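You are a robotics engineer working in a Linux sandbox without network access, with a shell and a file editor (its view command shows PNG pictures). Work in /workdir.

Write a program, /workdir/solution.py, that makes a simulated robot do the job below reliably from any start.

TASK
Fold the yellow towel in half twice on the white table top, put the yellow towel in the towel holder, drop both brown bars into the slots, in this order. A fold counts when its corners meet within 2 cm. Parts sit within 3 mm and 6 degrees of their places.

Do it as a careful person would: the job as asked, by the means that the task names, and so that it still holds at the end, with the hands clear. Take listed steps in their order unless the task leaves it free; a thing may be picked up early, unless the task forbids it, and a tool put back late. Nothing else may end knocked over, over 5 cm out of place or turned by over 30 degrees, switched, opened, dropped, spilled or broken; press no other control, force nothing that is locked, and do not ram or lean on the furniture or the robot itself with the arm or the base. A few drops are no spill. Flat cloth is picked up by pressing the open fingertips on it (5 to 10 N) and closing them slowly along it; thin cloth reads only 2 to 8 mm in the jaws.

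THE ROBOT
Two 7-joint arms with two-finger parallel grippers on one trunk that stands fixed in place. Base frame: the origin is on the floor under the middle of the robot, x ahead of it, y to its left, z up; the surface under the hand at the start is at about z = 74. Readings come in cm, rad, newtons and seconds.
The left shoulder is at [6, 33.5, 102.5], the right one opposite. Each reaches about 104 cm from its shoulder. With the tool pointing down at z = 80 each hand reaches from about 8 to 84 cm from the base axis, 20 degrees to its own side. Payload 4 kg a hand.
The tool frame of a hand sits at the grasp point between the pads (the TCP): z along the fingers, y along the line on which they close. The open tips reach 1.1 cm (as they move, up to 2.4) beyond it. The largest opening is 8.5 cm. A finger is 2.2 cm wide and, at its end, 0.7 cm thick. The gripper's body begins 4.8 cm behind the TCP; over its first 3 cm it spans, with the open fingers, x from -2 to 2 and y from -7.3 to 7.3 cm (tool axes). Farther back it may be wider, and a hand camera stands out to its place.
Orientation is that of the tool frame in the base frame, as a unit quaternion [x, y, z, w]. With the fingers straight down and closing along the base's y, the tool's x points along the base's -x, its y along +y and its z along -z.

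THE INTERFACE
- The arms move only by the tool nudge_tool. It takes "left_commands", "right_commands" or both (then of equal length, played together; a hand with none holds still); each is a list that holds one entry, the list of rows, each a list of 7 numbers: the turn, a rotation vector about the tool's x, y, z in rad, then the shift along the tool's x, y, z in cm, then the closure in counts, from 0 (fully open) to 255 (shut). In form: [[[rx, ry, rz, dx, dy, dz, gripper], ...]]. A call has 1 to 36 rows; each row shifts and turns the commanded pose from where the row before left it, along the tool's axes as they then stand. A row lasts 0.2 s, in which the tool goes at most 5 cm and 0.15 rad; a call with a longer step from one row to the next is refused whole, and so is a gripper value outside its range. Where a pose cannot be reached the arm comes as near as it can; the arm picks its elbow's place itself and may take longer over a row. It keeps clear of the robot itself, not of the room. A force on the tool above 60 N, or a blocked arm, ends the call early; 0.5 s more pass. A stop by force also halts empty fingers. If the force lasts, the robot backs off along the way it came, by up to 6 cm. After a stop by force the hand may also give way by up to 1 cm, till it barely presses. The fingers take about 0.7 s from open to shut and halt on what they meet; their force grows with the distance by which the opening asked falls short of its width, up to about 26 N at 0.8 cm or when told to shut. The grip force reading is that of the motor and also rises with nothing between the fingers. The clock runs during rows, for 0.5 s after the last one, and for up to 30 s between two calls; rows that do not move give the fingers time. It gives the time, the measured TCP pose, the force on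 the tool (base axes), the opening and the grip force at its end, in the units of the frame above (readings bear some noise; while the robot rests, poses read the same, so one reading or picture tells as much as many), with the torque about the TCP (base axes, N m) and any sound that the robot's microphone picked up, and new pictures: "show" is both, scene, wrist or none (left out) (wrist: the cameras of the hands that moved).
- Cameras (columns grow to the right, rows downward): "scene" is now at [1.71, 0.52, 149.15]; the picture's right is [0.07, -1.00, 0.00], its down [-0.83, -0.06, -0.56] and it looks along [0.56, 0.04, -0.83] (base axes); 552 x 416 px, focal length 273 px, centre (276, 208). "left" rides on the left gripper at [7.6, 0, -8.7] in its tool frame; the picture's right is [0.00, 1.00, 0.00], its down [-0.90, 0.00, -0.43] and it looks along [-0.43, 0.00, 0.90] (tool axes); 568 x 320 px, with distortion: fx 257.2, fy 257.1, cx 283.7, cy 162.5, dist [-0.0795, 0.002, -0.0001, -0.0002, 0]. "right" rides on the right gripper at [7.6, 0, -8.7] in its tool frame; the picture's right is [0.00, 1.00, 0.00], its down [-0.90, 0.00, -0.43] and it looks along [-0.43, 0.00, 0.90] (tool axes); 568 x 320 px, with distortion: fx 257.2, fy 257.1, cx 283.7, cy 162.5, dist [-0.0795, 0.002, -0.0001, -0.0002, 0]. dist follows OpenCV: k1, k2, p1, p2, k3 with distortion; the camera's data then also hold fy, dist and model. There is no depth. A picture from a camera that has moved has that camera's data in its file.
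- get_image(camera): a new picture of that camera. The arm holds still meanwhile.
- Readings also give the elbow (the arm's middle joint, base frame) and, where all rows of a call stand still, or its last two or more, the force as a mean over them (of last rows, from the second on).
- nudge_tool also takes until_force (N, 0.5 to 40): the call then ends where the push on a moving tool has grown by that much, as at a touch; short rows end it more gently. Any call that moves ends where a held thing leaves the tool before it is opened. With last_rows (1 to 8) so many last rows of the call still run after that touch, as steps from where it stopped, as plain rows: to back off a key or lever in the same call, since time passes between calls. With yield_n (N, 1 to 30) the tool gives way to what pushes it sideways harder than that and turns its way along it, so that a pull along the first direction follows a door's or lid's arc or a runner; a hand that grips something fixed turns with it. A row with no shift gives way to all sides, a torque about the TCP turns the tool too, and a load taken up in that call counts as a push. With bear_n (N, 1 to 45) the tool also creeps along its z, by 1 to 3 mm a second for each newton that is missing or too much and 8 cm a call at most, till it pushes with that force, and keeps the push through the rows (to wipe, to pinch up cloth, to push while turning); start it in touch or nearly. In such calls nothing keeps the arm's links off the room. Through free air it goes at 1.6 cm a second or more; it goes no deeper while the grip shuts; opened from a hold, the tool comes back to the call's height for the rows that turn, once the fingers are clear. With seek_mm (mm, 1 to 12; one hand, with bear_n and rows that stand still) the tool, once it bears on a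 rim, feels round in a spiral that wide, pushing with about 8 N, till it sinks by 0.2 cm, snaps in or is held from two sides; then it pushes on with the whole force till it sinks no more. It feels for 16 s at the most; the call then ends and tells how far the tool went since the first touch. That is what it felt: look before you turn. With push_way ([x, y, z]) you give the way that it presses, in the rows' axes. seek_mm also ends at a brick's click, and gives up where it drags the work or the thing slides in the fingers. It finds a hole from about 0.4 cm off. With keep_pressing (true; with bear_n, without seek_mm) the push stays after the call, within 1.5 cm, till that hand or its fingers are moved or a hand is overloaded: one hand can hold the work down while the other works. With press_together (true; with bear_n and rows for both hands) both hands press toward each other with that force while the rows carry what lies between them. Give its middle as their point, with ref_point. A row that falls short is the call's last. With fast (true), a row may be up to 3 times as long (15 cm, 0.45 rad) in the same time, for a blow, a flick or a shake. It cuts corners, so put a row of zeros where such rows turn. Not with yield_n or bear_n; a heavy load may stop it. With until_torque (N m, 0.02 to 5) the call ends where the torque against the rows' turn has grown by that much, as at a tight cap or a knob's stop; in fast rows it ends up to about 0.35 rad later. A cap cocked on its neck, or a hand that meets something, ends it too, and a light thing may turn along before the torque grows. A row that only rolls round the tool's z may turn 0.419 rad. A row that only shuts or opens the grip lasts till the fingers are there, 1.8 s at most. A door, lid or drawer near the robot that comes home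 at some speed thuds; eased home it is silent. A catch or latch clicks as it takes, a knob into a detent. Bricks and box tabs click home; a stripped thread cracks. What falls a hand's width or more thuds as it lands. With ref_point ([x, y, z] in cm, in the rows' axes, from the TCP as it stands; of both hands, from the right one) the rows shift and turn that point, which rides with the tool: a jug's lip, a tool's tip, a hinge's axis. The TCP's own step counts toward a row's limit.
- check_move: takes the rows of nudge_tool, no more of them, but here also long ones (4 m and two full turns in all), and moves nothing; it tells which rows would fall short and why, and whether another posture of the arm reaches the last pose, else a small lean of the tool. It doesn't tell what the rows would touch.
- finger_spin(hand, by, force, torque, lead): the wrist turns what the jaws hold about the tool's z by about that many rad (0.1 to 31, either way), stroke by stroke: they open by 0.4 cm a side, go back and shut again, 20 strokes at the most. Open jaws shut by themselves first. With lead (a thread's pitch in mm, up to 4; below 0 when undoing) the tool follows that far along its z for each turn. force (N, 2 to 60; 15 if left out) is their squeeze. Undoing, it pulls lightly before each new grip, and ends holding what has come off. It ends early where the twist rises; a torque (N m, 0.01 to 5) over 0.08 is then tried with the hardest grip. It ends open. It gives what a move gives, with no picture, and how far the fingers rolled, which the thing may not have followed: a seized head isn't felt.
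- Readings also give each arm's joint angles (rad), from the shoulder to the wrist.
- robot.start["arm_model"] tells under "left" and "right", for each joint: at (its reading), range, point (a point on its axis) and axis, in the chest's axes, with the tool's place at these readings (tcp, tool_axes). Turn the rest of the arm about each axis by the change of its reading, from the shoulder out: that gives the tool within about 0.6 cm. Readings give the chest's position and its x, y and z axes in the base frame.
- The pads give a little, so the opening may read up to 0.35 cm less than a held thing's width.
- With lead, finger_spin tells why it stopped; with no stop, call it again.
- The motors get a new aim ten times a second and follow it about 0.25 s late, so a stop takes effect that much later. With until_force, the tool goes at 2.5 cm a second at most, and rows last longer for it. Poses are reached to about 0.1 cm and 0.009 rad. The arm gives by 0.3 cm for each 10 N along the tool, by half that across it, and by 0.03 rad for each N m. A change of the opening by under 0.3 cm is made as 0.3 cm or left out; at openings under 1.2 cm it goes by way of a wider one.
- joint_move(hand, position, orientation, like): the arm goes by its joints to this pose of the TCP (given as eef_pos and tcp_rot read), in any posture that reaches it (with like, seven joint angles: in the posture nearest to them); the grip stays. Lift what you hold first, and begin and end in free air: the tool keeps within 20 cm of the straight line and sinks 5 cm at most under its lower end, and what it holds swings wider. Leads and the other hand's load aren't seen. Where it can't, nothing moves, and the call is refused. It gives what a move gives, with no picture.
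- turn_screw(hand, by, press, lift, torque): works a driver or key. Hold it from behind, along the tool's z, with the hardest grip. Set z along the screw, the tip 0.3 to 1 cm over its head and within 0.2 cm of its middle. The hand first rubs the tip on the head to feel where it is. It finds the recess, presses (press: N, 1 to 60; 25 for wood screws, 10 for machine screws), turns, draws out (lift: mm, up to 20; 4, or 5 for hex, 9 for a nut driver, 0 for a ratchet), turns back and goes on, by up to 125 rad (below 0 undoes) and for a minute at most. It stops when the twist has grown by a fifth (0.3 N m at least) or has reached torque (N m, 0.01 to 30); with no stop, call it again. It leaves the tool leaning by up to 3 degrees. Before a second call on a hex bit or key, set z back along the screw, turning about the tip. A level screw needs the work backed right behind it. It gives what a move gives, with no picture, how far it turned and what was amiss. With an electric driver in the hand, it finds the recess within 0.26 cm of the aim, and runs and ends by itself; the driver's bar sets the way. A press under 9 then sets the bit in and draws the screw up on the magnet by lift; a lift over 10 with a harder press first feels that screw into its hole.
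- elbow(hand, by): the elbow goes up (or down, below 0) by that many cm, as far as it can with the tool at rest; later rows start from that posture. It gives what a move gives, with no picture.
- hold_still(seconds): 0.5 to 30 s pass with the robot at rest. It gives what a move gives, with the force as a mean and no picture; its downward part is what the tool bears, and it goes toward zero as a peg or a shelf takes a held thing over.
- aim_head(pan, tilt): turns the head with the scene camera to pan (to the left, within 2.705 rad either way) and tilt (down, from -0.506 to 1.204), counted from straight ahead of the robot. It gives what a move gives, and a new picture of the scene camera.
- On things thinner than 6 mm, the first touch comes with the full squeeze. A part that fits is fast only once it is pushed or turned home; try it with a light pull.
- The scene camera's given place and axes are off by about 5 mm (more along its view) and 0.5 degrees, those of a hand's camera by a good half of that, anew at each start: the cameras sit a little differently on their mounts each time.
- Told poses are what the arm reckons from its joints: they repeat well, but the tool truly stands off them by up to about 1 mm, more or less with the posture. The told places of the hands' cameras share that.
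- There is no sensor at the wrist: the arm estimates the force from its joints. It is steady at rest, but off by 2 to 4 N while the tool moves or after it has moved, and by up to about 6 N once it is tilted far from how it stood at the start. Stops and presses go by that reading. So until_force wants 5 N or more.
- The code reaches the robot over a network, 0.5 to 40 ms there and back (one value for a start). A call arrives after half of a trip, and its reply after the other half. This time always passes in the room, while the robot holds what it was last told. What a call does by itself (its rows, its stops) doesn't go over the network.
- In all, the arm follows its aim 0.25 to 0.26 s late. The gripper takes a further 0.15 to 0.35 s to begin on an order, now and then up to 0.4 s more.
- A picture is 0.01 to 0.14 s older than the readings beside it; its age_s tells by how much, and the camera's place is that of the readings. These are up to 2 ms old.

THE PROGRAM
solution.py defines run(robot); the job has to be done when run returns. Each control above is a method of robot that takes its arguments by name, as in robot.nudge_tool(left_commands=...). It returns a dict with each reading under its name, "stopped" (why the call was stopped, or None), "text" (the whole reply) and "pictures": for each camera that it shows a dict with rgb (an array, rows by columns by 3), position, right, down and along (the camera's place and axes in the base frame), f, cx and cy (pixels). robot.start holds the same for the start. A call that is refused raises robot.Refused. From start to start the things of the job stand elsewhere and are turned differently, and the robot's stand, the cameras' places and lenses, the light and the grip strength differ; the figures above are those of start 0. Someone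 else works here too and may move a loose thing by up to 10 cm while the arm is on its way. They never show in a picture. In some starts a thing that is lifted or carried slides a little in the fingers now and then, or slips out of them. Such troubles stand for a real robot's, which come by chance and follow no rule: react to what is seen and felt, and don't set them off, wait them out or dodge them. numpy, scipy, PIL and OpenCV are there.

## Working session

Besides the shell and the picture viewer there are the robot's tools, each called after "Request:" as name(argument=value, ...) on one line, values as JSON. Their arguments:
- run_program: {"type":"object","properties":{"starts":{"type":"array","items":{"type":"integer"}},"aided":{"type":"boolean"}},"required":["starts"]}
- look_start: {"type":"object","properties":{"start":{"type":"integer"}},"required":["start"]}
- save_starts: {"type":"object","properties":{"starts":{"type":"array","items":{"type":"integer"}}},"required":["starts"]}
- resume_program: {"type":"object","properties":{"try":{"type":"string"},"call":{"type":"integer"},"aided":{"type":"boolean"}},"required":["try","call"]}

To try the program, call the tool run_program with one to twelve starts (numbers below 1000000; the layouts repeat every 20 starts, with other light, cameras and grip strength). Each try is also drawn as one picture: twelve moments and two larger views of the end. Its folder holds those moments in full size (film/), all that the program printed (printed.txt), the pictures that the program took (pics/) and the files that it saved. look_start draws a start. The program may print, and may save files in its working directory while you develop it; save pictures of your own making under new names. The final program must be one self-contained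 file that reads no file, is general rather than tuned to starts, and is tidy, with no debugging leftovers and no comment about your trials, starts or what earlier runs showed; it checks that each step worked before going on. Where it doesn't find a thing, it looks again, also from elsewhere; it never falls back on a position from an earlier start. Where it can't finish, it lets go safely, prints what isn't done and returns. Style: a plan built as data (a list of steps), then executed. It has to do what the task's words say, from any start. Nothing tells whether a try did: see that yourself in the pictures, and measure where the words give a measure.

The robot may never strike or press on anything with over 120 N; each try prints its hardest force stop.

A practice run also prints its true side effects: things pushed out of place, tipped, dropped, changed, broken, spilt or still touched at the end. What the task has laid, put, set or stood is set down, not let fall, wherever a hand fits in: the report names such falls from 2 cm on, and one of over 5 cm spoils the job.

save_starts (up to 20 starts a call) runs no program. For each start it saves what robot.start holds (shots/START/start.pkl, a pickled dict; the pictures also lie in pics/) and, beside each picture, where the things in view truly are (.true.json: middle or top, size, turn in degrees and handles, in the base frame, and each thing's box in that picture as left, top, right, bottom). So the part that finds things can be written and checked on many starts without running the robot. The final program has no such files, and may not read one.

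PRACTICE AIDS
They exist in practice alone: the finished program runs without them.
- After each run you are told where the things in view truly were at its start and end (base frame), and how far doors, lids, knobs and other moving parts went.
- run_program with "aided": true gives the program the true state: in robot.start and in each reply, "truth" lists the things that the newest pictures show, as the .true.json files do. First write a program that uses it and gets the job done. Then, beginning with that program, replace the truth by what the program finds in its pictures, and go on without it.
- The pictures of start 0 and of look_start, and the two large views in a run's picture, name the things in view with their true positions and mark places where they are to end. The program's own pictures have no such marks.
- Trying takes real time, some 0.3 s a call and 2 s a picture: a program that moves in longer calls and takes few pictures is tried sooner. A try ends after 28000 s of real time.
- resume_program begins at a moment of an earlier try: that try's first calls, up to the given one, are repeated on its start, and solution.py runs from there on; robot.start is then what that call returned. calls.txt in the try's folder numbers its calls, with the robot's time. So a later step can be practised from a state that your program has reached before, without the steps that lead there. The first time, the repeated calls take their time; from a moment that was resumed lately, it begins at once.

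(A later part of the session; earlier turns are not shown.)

```bash
cd /workdir && ls && wc -l src/*.py && cat build.sh && cat src/a_base.py src/b_view.py src/c_find.py
```

```text
build.sh
camlib.py
col.py
dry.py
exp.py
f1.py
final.py
fitik.py
hist.pkl
kin.py
lg.py
lg2.py
lg3.py
lib0.py
lib1.py
lib2.py
lib3.py
lib4.py
lib5.py
lib6.py
log.txt
mock.py
mock2.py
mont.py
off.py
pic.py
pics
runs
seg.py
shots
show.py
solution.py
src
start0
t1.py
t10.py
t11.py
t2.py
t3.py
t4.py
t5.py
t6.py
t7.py
t8.py
t9.py
truthlib.py
v
   79 src/a_base.py
   78 src/b_view.py
  209 src/c_find.py
  146 src/d_rig.py
  482 src/e_job.py
   46 src/f_plan.py
    7 src/x1.py
   63 src/z_dbg.py
 1110 total
#!/bin/bash
cd /workdir; cat src/a_base.py src/b_view.py src/c_find.py src/d_rig.py src/e_job.py src/f_plan.py > final.py
if [ "$1" = final ]; then cp final.py solution.py; else cat final.py src/z_dbg.py $1 > solution.py; fi
"""Folds the yellow towel twice, lays it in the towel holder and sets both bars into the holder's slots.

Lengths are in cm, angles in rad, places in the robot's base frame.
"""
from collections import namedtuple
from contextlib import suppress
from functools import cached_property, partial

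import cv2
import numpy as np
from scipy.ndimage import gaussian_filter1d
from scipy.optimize import least_squares
from scipy.spatial.transform import Rotation

X, Y, Z = np.eye(3)
QUARTER = np.pi / 2
HANDS = ("left", "right")

TABLE = 74.0
TOWEL_WIDTH, TOWEL_LENGTH = 30.0, 42.0
HOLDER_SIZE = (30.6, 23.6)
HOLDER_FLOOR, HOLDER_RIM, SLOT_BOTTOM, SLOT_TOP = TABLE + 0.8, TABLE + 3.0, TABLE + 4.0, TABLE + 6.0
SLOT_OFFSET = 6.0
BAR_LENGTH, BAR_WIDTH, BAR_HEIGHT = 24.2, 1.8, 2.0

Place = namedtuple("Place", "middle angle slope", defaults=[0.0])
Pose = namedtuple("Pose", "point axes gap")


class Trouble(Exception):
    """Something did not come out as planned."""


def require(condition, complaint):
    if not condition:
        raise Trouble(complaint)


# ---------------------------------------------------------------- geometry

def unit(v):
    return v / np.linalg.norm(v)


def turn(vector):
    return cv2.Rodrigues(np.asarray(vector, float))[0]


def turn_between(axes, goal):
    return Rotation.from_matrix(axes.T @ goal).as_rotvec()


def way(angle):
    return np.array([np.cos(angle), np.sin(angle), 0.0])


def heading(v):
    return np.arctan2(v[1], v[0])


def at(point, z):
    return np.array([point[0], point[1], z], float)


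def apart(a, b):
    return np.hypot(a[0] - b[0], a[1] - b[1])


def steps(count):
    return np.linspace(0, 1, count + 1)[1:]


def eased(count):
    return (1 - np.cos(np.pi * steps(count))) / 2


def blend(a, b, share):
    return a + (b - a) * share


# ---------------------------------------------------------------- pictures

MOUNT_PLAY = np.array([0.005] * 3 + [0.3] * 3)


class View:
    """A picture and its camera. `mount` corrects the camera's pose: a turn and a shift in its own axes."""

    def __init__(self, picture, mount=np.zeros(6)):
        self.picture, self.mount = picture, mount
        axes = np.column_stack([picture[k] for k in ("right", "down", "along")])
        self.axes = axes @ turn(mount[:3])
        self.eye = np.array(picture["position"]) + axes @ mount[3:]
        self.focal = np.array([picture["f"], picture.get("fy", picture["f"])])
        self.centre = np.array([picture["cx"], picture["cy"]])
        self.dist = np.array(picture.get("dist", np.zeros(5)), float)

    def remounted(self, mount):
        view = View(self.picture, mount)
        view.balanced = self.balanced
        return view

    def bend(self, flat):
        r2 = np.minimum((flat ** 2).sum(-1, keepdims=True), 3.0)
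        return 1 + self.dist[0] * r2 + self.dist[1] * r2 ** 2

    def pixels(self, points):
        local = (points - self.eye) @ self.axes
        flat = local[..., :2] / np.maximum(local[..., 2:], 1e-3)
        return flat * self.bend(flat) * self.focal + self.centre

    def on_plane(self, pixels, z):
        flat = bent = (pixels - self.centre) / self.focal
        for _ in range(12):
            flat = bent / self.bend(flat)
        rays = flat @ self.axes[:, :2].T + self.axes[:, 2]
        return self.eye + rays * ((z - self.eye[2]) / rays[..., 2])[..., None]

    @cached_property
    def balanced(self):
        """The picture in units of the table's white, with NaN on the black fingers."""
        rgb = np.asarray(self.picture["rgb"], np.float32) + 4
        soft = cv2.blur(rgb, (7, 7))
        red, yellow, light = hues(soft)
        grey = (abs(red) < 0.15) & (abs(red + yellow) < 0.22) & (soft.max(-1) < 250)
        grey &= light > np.percentile(light, 75) - 0.6
        white = np.median(soft[grey], 0) if grey.sum() > 200 else np.full(3, np.percentile(soft, 90))
        red, _, light = hues(soft / white)
        black = cv2.morphologyEx(np.uint8((light < -1.2) & (red < 0.1)), cv2.MORPH_OPEN, disc(3))
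        return np.where(cv2.dilate(black, disc(9))[..., None], np.nan, rgb / white).astype(np.float32)

    def colours(self, points):
        uv = self.pixels(points).astype(np.float32)
        return cv2.remap(self.balanced, uv[..., 0], uv[..., 1], cv2.INTER_LINEAR, borderValue=(np.nan,) * 3)


def hues(rgb):
    """Redness, yellowness and lightness; the first two hardly change in a shadow."""
    r, g, b = np.moveaxis(np.log(rgb), -1, 0)
    return r - g, g - b, g


def disc(radius):
    return cv2.getStructuringElement(cv2.MORPH_ELLIPSE, (2 * int(radius) + 1,) * 2)


def grid(middle, half, step):
    ticks = np.arange(-half, half, step)
    return middle + ticks[:, None, None] * X + ticks[None, :, None] * Y


def cloth_mask(rgb, step):
    """The towel's yellow checks, with the pale stripes between them filled in."""
    red, yellow, _ = hues(rgb)
    checks = cv2.morphologyEx(np.uint8((yellow > 0.55) & (yellow > 2 * red)), cv2.MORPH_OPEN, disc(0.25 / step))
    return cv2.morphologyEx(checks, cv2.MORPH_CLOSE, np.ones((int(2.4 / step) | 1,) * 2, np.uint8))


# ---------------------------------------------------------------- finding the towel

def spot_towel(view):
    """The rough middle of the largest patch of yellow cloth, or None."""
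    step = 0.4
    points = grid(at((60, 0), TABLE), 60, step)
    count, labels, stats, _ = cv2.connectedComponentsWithStats(cloth_mask(view.colours(points), step))
    if count < 2 or stats[1:, cv2.CC_STAT_AREA].max() * step ** 2 < 100:
        return None
    return points[labels == 1 + stats[1:, cv2.CC_STAT_AREA].argmax()].mean(0)


def towel_corners(view, near, z):
    """The corners of the towel's outline (far left, near left, near right, far right), or None."""
    step = 0.15
    points = grid(at(near, z), 38, step)
    rgb = view.colours(points)
    red, yellow, _ = hues(cv2.GaussianBlur(rgb, (3, 3), 0))
    hemmed = cv2.dilate(cloth_mask(rgb, step), disc(1.6 / step)) & (yellow > 0.14) & (yellow > red)
    contours, _ = cv2.findContours(cv2.morphologyEx(hemmed, cv2.MORPH_CLOSE, disc(0.7 / step)),
                                   cv2.RETR_EXTERNAL, cv2.CHAIN_APPROX_NONE)
    if not contours:
        return None
    columns, rows = max(contours, key=cv2.contourArea)[:, 0].T
    border = np.float32(points[rows, columns, :2])
    middle, size, degrees = cv2.minAreaRect(border)
    angle = (np.radians(degrees) + np.pi / 4) % QUARTER - np.pi / 4
    seen = cv2.dilate(np.uint8(np.isnan(red)), disc(1.0 / step))[rows, columns] == 0
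    local = (border - middle) @ turn(Z * angle)[:2, :2]
    slack = abs(local).max(0) - abs(local)
    lines = []
    for axis, sign in ((0, 1), (1, 1), (0, -1), (1, -1)):
        side = seen & (sign * local[:, axis] > 0) & (slack[:, axis] < slack[:, 1 - axis] - 1)
        if side.sum() * step < 4:
            return None
        dx, dy, x, y = cv2.fitLine(border[side], cv2.DIST_L1, 0, 0.001, 0.001).ravel()
        lines.append([dy, -dx, dx * y - dy * x])
    corners = np.cross(lines, np.roll(lines, -1, 0))
    return np.array([at(c[:2] / c[2], TABLE) for c in corners])


def side_lengths(corners):
    """Lengths of the left, near, right and far sides."""
    return np.linalg.norm(corners - np.roll(corners, -1, 0), axis=1)


def cloth_areas(view, corners, margin):
    """The areas of yellow cloth that show within and beyond an outline, widened by a margin."""
    step = 0.3
    points = grid(corners.mean(0), 34, step)
    inward = np.cross(Z, np.roll(corners, -1, 0) - corners) / side_lengths(corners)[:, None]
    within = ((points[..., None, :] - corners) * inward).sum(-1).min(-1) > -margin
    cloth = cloth_mask(view.colours(points), step)
    return cloth[within].sum() * step ** 2, cloth[~within].sum() * step ** 2


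# ---------------------------------------------------------------- finding the holder

Wall = namedtuple("Wall", "normal distance spans")

WALLS = ([Wall(s * X, HOLDER_SIZE[0] / 2, [(-11.3, 11.3)]) for s in (1, -1)]
         + [Wall(s * Y, HOLDER_SIZE[1] / 2, [(-14.8, -9.5), (-2.0, 2.0), (9.5, 14.8)]) for s in (1, -1)])


def best_box(mask, points, size, margin, angles):
    """The score and the place of the box that best covers a mask and has a clear margin round it."""
    step = points[1, 0, 0] - points[0, 0, 0]
    reach = int((np.hypot(*size) / 2 + margin) / step) + 1
    u, v = np.mgrid[-reach:reach + 1, -reach:reach + 1] * step
    best = (-np.inf, None)
    for angle in angles:
        c, s, _ = way(angle)
        out = np.maximum(abs(u * c + v * s) - size[0] / 2, abs(v * c - u * s) - size[1] / 2)
        inside, ring = out <= 0, (out > 0) & (out <= margin)
        score = cv2.filter2D(mask, -1, inside / inside.sum() - ring / ring.sum(), borderType=cv2.BORDER_CONSTANT)
        if score.max() > best[0]:
            best = (score.max(), Place(at(points[np.unravel_index(score.argmax(), score.shape)], TABLE), angle))
    return best


def spot_holder(view, near, radius):
    """The holder's rough place, or None."""
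    step = 0.5
    points = grid(at(near, HOLDER_RIM - 1), radius + 20, step)
    rgb = view.colours(points)
    red, yellow, _ = hues(rgb)
    wood = (yellow > 0.16) & (red > 0.04) & (red < yellow)
    mask = np.float32(np.select([np.isnan(red), cloth_mask(rgb, step) > 0], [0.4, 0.5], wood))
    score, place = best_box(mask, points, HOLDER_SIZE, 2.0, np.radians(np.arange(-45, 46, 3)))
    return place if score > 0.3 else None


def wall_marks(view, place, reach):
    """Where wood gives way to table near the holder's outline: rows of (column, row, z, wall).

    Each stretch of the outline that is in view gives a mark, be it on a true edge or not.
    """
    across = np.arange(-reach - 0.3, reach + 0.3, 0.02)
    marks = []
    for index, wall in enumerate(WALLS):
        normal = turn(Z * place.angle) @ wall.normal
        foot = place.middle + normal * wall.distance
        level = foot if (view.eye - foot) @ normal > 0 else at(foot, HOLDER_RIM)
        along = np.concatenate([np.linspace(a, b, int((b - a) / 0.3)) for a, b in wall.spans])
        edge = level + np.outer(along, np.cross(Z, normal))
        rgb = view.colours(edge[:, None] + across[:, None] * normal)
        warmth = rgb[..., 0] - rgb[..., 2]
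        drop = np.nan_to_num(-gaussian_filter1d(warmth, 5, axis=1, order=1)[:, 15:-15])
        clear = np.isfinite(warmth).all(1) & (hues(rgb)[1] < 0.6).all(1)
        pixels = view.pixels(edge + np.outer(across[15 + drop.argmax(1)], normal))[clear]
        marks.append(np.column_stack([pixels, np.tile([level[2], index], (len(pixels), 1))]))
    return np.vstack(marks)


def fit_holder(views, guess, calibrate=False):
    """Slides and turns the holder till its outline lies on the edges in the views of one camera.

    With `calibrate` the camera's mount is fitted too. Returns the place (None if it does not fit) and the mount.
    """
    normals = np.array([wall.normal for wall in WALLS])
    distances = np.array([wall.distance for wall in WALLS])

    def unpack(p):
        return Place(at(p, TABLE), p[2]), (p[3:] if calibrate else views[0].mount)

    def gaps(p):
        place, mount = unpack(p)
        points = np.vstack([v.remounted(mount).on_plane(m[:, :2], m[:, 2]) for v, m in zip(views, marks)])
        return ((points - place.middle) @ turn(Z * place.angle) * normals[walls]).sum(1) - distances[walls]

    prior = fitted = np.r_[guess.middle[:2], guess.angle, np.zeros(6 if calibrate else 0)]
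    play = np.r_[3, 3, 0.3, MOUNT_PLAY][:len(prior)]
    for reach in (1.4, 0.6, 0.6):
        place, mount = unpack(fitted)
        marks = [wall_marks(v.remounted(mount), place, reach) for v in views]
        walls = np.concatenate([m[:, 3] for m in marks]).astype(int)
        for loss, scale in (("soft_l1", reach / 4), ("cauchy", reach / 8)):
            fitted = least_squares(lambda p: np.r_[gaps(p), 0.05 * (p - prior) / play], fitted,
                                   x_scale=play, loss=loss, f_scale=scale).x
    place, mount = unpack(fitted)
    agree = abs(gaps(fitted)) < 0.15
    sound = all(agree[pair].sum() >= max(20, 0.7 * pair.sum()) for pair in (walls < 2, walls >= 2))
    return (place if sound else None), mount


def measure_holder(view, was):
    """The holder's exact place at or near where it was, or None."""
    place, _ = fit_holder([view], was)
    if place is None and (guess := spot_holder(view, was.middle, 14)):
        place, _ = fit_holder([view], guess)
    return place


# ---------------------------------------------------------------- finding the bars

def bar_mask(rgb):
    red, yellow, light = hues(rgb)
    return (red > 0.1) & (red < 0.35) & (red > 0.9 * yellow) & (light < -0.55)


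def spot_bars(view, near, radius):
    """The rough places of the bars that lie about at the height of `near`, the clearest first."""
    step = 0.4
    points = grid(near + Z * BAR_HEIGHT / 2, radius + 14, step)
    rgb = view.colours(points)
    red, yellow, _ = hues(rgb)
    floor = cv2.morphologyEx(np.uint8((red > 0.25) & (red > 1.5 * yellow)), cv2.MORPH_OPEN, disc(3 / step))
    mask = np.float32(np.select([np.isnan(red), floor > 0], [0.3, 0.0], bar_mask(rgb)))
    places = []
    for _ in range(2):
        score, place = best_box(mask, points, (BAR_LENGTH - 0.7, BAR_WIDTH + 0.6), 1.6, np.radians(np.arange(-90, 90, 3)))
        if score < 0.4:
            break
        places.append(Place(at(place.middle, near[2]), place.angle))
        local = abs((points - place.middle) @ turn(Z * place.angle))
        mask[(local[..., 0] < BAR_LENGTH / 2 + 4) & (local[..., 1] < 2)] = 0
    return places


def bar_shadow(view, near):
    """The silhouette of the bar nearest to a point, cast on a level plane: its two ends, the one nearer to the
    camera first, and its width at that end."""
    step = 0.06
    guess = min(spot_bars(view, near, 12), key=lambda g: apart(g.middle, near), default=None)
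    require(guess, "the bar is not where it was seen")
    middle, along = guess.middle + Z * BAR_HEIGHT / 2, way(guess.angle)
    points = grid(middle, 18, step)
    points = points[cv2.morphologyEx(np.uint8(bar_mask(view.colours(points))), cv2.MORPH_OPEN, disc(0.2 / step)) > 0]
    for band in (2.2, 1.7, 1.7):
        own = points[abs((points - middle) @ np.cross(Z, along)) < band]
        require(len(own) * step ** 2 > 10, "the bar is hidden")
        middle, along = own.mean(0), np.linalg.eigh(np.cov(own.T))[1][:, -1]
    along *= np.sign((view.eye - middle) @ along)
    runs = (own - middle) @ along
    first, last = np.percentile(runs, [99.9, 0.1])
    return middle + np.outer([first, last], along), (abs(runs - first + 0.65) < 0.3).sum() * step ** 2 / 0.6


def measure_bar(above, beside, near):
    """A bar's place in space, from a view along it and one from its side, and whether it lies on its side."""
    (ends, tenon_width), (line, _) = bar_shadow(above, near), bar_shadow(beside, near)
    normal = np.cross(*(line - beside.eye))
    rays = ends - above.eye
    scales = (beside.eye - above.eye) @ normal / (rays @ normal)
    near_end, far_end = above.eye + rays * scales[:, None]
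    along = unit(far_end - near_end)
    middle = near_end + along * BAR_LENGTH / 2 - Z * BAR_HEIGHT / 2
    return Place(middle, heading(along), np.arcsin(along[2])), tenon_width * scales[0] > 1.4
```

```bash
cd /workdir && cat src/d_rig.py src/f_plan.py src/z_dbg.py
```

```text
# ---------------------------------------------------------------- moving the arms

DOWN = np.diag([-1.0, 1.0, -1.0])
SHOULDER = {"left": np.array([6.0, 33.5, 102.5]), "right": np.array([6.0, -33.5, 102.5])}
# The left elbow leans in, away from the wall, except where it must make room for the right arm.
SWIVEL = {"left": np.radians(-22), "right": np.radians(-30)}
SWIVEL_OUT = np.radians(22)
WRIST_TO_TIP, WRIST_REACH = 33.35, 71.0
OPEN = 8.5


def tip_depth(gap):
    """How far the fingertips reach beyond the TCP at this opening."""
    return 2.4 - 5.715 * (1 - np.sqrt(1 - (gap / 11.43 - 0.1045) ** 2))


def tip_pose(hand, tip, yaw, gap, tilt=np.zeros(3), level=False):
    """Fingers down with their tips at a point, leaning as far as the reach needs.

    With `level` the hand leans only about the jaws' line, so that both fingertips stay at one height.
    """
    upright = turn(tilt) @ turn(Z * yaw) @ DOWN
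    about = unit(np.cross(upright[:, 2], tip - SHOULDER[hand]))
    if level:
        about = upright[:, 1] * np.sign(upright[:, 1] @ about)
    for lean in np.radians(np.arange(0, 60, 0.25)):
        axes = turn(about * lean) @ upright
        if np.linalg.norm(tip - WRIST_TO_TIP * axes[:, 2] - SHOULDER[hand]) <= WRIST_REACH:
            break
    return Pose(tip - axes[:, 2] * tip_depth(gap), axes, gap)


class Arm:
    """The kinematics of one arm, used to choose its posture."""

    def __init__(self, model, chest):
        self.zero, self.limits = np.array(model["at"]), np.array(model["range"])
        self.pivots, self.tcp = np.array(model["point"]) + chest, np.array(model["tcp"]) + chest
        self.joint_axes, self.tool_axes = np.array(model["axis"]), np.array(model["tool_axes"]).T

    def forward(self, joints):
        """The TCP, the tool's axes and the elbow's swivel about the line from shoulder to wrist."""
        axes, shift, pivots = np.eye(3), np.zeros(3), []
        for axis, pivot, angle in zip(self.joint_axes, self.pivots, joints - self.zero):
            pivots.append(axes @ pivot + shift)
            joint = turn(unit(axis) * angle)
            shift, axes = axes @ (pivot - joint @ pivot) + shift, axes @ joint
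        line, elbow = unit(pivots[5] - pivots[1]), pivots[3] - pivots[1]
        left = unit(np.cross(Z, line))
        return axes @ self.tcp + shift, axes @ self.tool_axes, np.arctan2(elbow @ left, elbow @ np.cross(line, left))

    def joints_for(self, pose, swivel, guess):
        def misfit(joints):
            point, axes, now = self.forward(joints)
            return np.r_[point - pose.point, 30 * turn_between(axes, pose.axes), 10 * (now - swivel)]

        low, high = self.limits.T
        return least_squares(misfit, np.clip(guess, low + 0.05, high - 0.05), bounds=(low + 0.01, high - 0.01)).x


class Rig:
    """The robot's controls, in terms of poses in the base frame."""

    def __init__(self, robot):
        self.robot, self.state = robot, robot.start
        self.arms = {h: Arm(robot.start["arm_model"][h], np.array(robot.start["chest position"])) for h in HANDS}
        self.mounts = {camera: np.zeros(6) for camera in (*HANDS, "scene")}

    def gap(self, hand):
        return self.state[hand + "_finger_gap"]

    def pose(self, hand, gap):
        """Where the hand is now, with this opening."""
        axes = Rotation.from_quat(self.state[hand + "_tcp_rot"]).as_matrix()
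        return Pose(np.array(self.state[hand + "_eef_pos"], float), axes, gap)

    def tip(self, hand):
        point, axes, gap = self.pose(hand, self.gap(hand))
        return point + axes[:, 2] * tip_depth(min(gap, OPEN))

    def follow(self, path, stride=3.0, **options):
        """Goes through waypoints, each a dict of hand to Pose, in one row or more to each.

        Returns True if a move by feel ended early.
        """
        now = {hand: self.pose(hand, None) for hand in path[0]}
        rows = []
        for goal in path:
            legs = {h: (goal[h].point - now[h].point, turn_between(now[h].axes, goal[h].axes)) for h in now}
            count = max(1, *(int(np.ceil(max(np.linalg.norm(s) / stride, np.linalg.norm(t) / 0.12))) for s, t in legs.values()))
            rows += [{h: Pose(now[h].point + s * share, now[h].axes @ turn(t * share), goal[h].gap)
                      for h, (s, t) in legs.items()} for share in steps(count)]
            now = goal
        for first in range(0, len(rows), 36):
            part = rows[first:first + 36]
            self.state = self.robot.nudge_tool(**{h + "_commands": [self.commands(h, part)] for h in now}, **options)
            stopped = self.state["stopped"]
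            if stopped and options.keys() & {"until_force", "seek_mm"}:
                return True
            require(not stopped, stopped)
            require(options or all(np.linalg.norm(self.pose(h, None).point - part[-1][h].point) < 1.5 for h in now),
                    "a hand fell short of its pose")
        return False

    def commands(self, hand, rows):
        commands, before = [], self.pose(hand, None)
        for pose in (row[hand] for row in rows):
            closure = np.clip(255 * (1 - pose.gap / OPEN), 0, 255)
            command = np.r_[turn_between(before.axes, pose.axes), (pose.point - before.point) @ before.axes, closure]
            commands.append(np.round(command, 5).tolist())
            before = pose
        return commands

    def move(self, goal, stride=4.0, **options):
        return self.follow([goal], stride, **options)

    def fingers(self, hands, gaps, **options):
        self.follow([{hand: self.pose(hand, gap) for hand in hands} for gap in gaps], **options)

    def shift(self, hands, offset, gap, stride=1.5, **options):
        poses = {hand: self.pose(hand, gap) for hand in hands}
        return self.move({hand: p._replace(point=p.point + offset) for hand, p in poses.items()}, stride, **options)

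    def seat(self, hand, tip, yaw, gap=OPEN, swivel=None):
        """Goes through free air to a pose, in the posture with the elbow up and the wrist wound to `yaw`."""
        pose = tip_pose(hand, tip, yaw, gap)
        bearing, side = heading(tip - SHOULDER[hand]), np.sign(SHOULDER[hand][1])
        guess = [-side * bearing, 0.8, 0, 1.2, 0, 1.1, np.pi - side * (yaw - bearing)]
        self.state = self.robot.joint_move(
            hand=hand, position=pose.point.tolist(), orientation=Rotation.from_matrix(pose.axes).as_quat().tolist(),
            like=self.arms[hand].joints_for(pose, swivel or SWIVEL[hand], guess).tolist())
        require(not self.state["stopped"], self.state["stopped"])
        if abs(self.gap(hand) - gap) > 1:
            self.fingers([hand], [gap])

    def raise_elbow(self, hand):
        try:
            self.state = self.robot.elbow(hand=hand, by=15)
        except self.robot.Refused:
            pass

    def look(self, camera):
        self.state = self.robot.hold_still(seconds=0.5)
        return View(self.robot.get_image(camera=camera)["pictures"][camera], self.mounts[camera])



# ---------------------------------------------------------------- the plan

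# A step's action is repeated till its check passes, `tries` times at the most.
Step = namedtuple("Step", "name action check tries")

PLAN = [
    Step("find the holder", survey, surveyed, 4),
    Step("fold the towel in half", fold_once, partial(folded, folds=1), 3),
    Step("fold the towel in half again", fold_twice, partial(folded, folds=2), 3),
    Step("put the towel in the holder", stow_towel, stowed, 3),
    Step("set one bar into its slots", slot_bar, partial(bars_seated, count=1), 10),
    Step("set the other bar into its slots", slot_bar, partial(bars_seated, count=2), 10),
    Step("take the hands away", clear_hands, hands_clear, 2),
]


def guarded(job, name, action):
    """Runs an action; if it gets into trouble, says so and frees the hands."""
    troubles = (Trouble, job.rig.robot.Refused)
    try:
        return action(job)
    except troubles as trouble:
        print(f"{name}: {trouble}")
    with suppress(*troubles):
        job.let_go()
    return None


def attempt(job, step):
    for _ in range(step.tries):
        guarded(job, step.name, step.action)
        if guarded(job, step.name, step.check):
            return True
    return False


def run(robot):
    job = Job(robot)
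    for index, step in enumerate(PLAN):
        if not attempt(job, step):
            guarded(job, "take the hands away", clear_hands)
            print("Not done:", "; ".join(later.name for later in PLAN[index:-1]))
            return
    print("Done.")

# ---- debug wrapper
import pickle, sys, traceback
LOG=open('log.txt','w'); HIST=[]; TR={}; NP=[0]; TAG=['']
def log(*a): _print(*a,file=LOG,flush=True)
def f2(v,n=2): return str(np.round(np.array(v,float),n).tolist()).replace(' ','')
class Spy:
    def __init__(s,r): s.r=r; s.start=r.start; s.Refused=r.Refused; s.n=0; s.note(r.start)
    def note(s,r):
        if r.get('pictures') and r.get('truth'):
            seen={}
            for t in r['truth']:
                if 'centre' in t: seen.setdefault(t['name'],{})[tuple(t['centre'])]=t
            TR.update({k:list(v.values()) for k,v in seen.items()})
    def __getattr__(s,name):
        def call(**k):
            r=getattr(s.r,name)(**k); s.n+=1; s.note(r)
            HIST.append(dict(n=s.n,tag=TAG[0],name=name,kw={a:b for a,b in k.items()},r={a:b for a,b in r.items() if a!='pictures'},pic={c:{a:b for a,b in p.items() if a!='rgb'} for c,p in (r.get('pictures') or {}).items()}))
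            if r.get('stopped'): log('   #%d STOP'%s.n,r['stopped'][:110])
            for l in r.get('text','').split('\n'):
                if 'out of reach' in l: log('   #%d'%s.n,l[:150])
            return r
        return call
def wrap(name,after):
    f=globals()[name]
    def g(*a,**k):
        r=f(*a,**k)
        try: after(r,*a,**k)
        except Exception as e: log('   dbg error',name,repr(e))
        return r
    globals()[name]=g
def spread():
    c=np.array(TR['yellow towel'][0]['own_corners']); return c,np.linalg.norm(c[:,None]-c[None],axis=2)
def _towel(r,job,*a):
    c,d=spread(); o=np.array(TR['yellow towel'][0]['corners'])
    log(' #%d towel'%SPY.n,'sides',f2(side_lengths(r),1),'mid-err',f2((r.mean(0)-o.mean(0))[:2],1),'own',f2(c[[3,2,1]]-c[0],1),'F1 %.1f %.1f M %.1f'%(d[0,3],d[1,2],d.max()),'top',TR['yellow towel'][0]['top_z'])
def _holder(r,job,*a):
    t=TR['towel holder'][0]; r=job.holder
    log(' #%d holder'%SPY.n,f2((r.middle-t['centre'])[:2]),'%.2f'%np.degrees(r.angle),t['yaw'],f2(t['centre'][:2],1))
def _bar(r,job,hand,g):
    b,rolled=r; t=min(TR['holder bar'],key=lambda t:apart(t['centre'],b.middle))
    log(' #%d bar'%SPY.n,hand,f2(np.array(t['centre'])-at(job.holder.middle,0),1),'err',f2(b.middle+Z-t['centre']),'%.1f'%((np.degrees(b.angle)-t['yaw']+90)%180-90),'slope %.0f'%np.degrees(b.slope),'tilt',t['tilt'],'ROLLED'*int(rolled))
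def _cloth(r,rig): log('   #%d gaps'%SPY.n,rig.gap('left'),rig.gap('right'))
def _stowed(r,job):
    c,d=spread(); log(' #%d stowed'%SPY.n,r,'M %.1f'%d.max(),'mid',f2((np.array(TR['yellow towel'][0]['centre'])-TR['towel holder'][0]['centre'])[:2],1),'top',TR['yellow towel'][0]['top_z'])
def _hang(r,rig,*a):
    rig.robot.get_image(camera='right'); c,d=spread(); log('   #%d hang'%SPY.n,f2(c[[3,2,1]]-c[0],1),'gaps',rig.gap('left'),rig.gap('right'))
wrap('lift',_hang)
wrap('measure_towel',_towel); wrap('look_at_holder',_holder); wrap('line_up',_holder); wrap('locate_bar',_bar); wrap('finish_pinch',_cloth); wrap('stowed',_stowed)
PLAN=[s._replace(check=stowed) if s.name.startswith('put') else s for s in PLAN]
_run=run; _attempt=attempt
def attempt(job,step):
    TAG[0]=step.name; log('#%d t=%.0f'%(SPY.n,job.rig.state['t']),step.name); ok=_attempt(job,step)
    if step.action is survey and ok: m=job.rig.mounts['left']; log('  mount',f2(np.degrees(m[:3])),f2(m[3:])); _holder(0,job)
    pickle.dump(HIST,open('hist.pkl','wb')); return ok
_print=print
def print(*a): log('  PRINT',*a); _print(*a)
def run(robot):
    global SPY
    SPY=Spy(robot)
    try: _run(SPY)
    except Exception: log(traceback.format_exc()); raise
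    finally: pickle.dump(HIST,open('hist.pkl','wb'))
```

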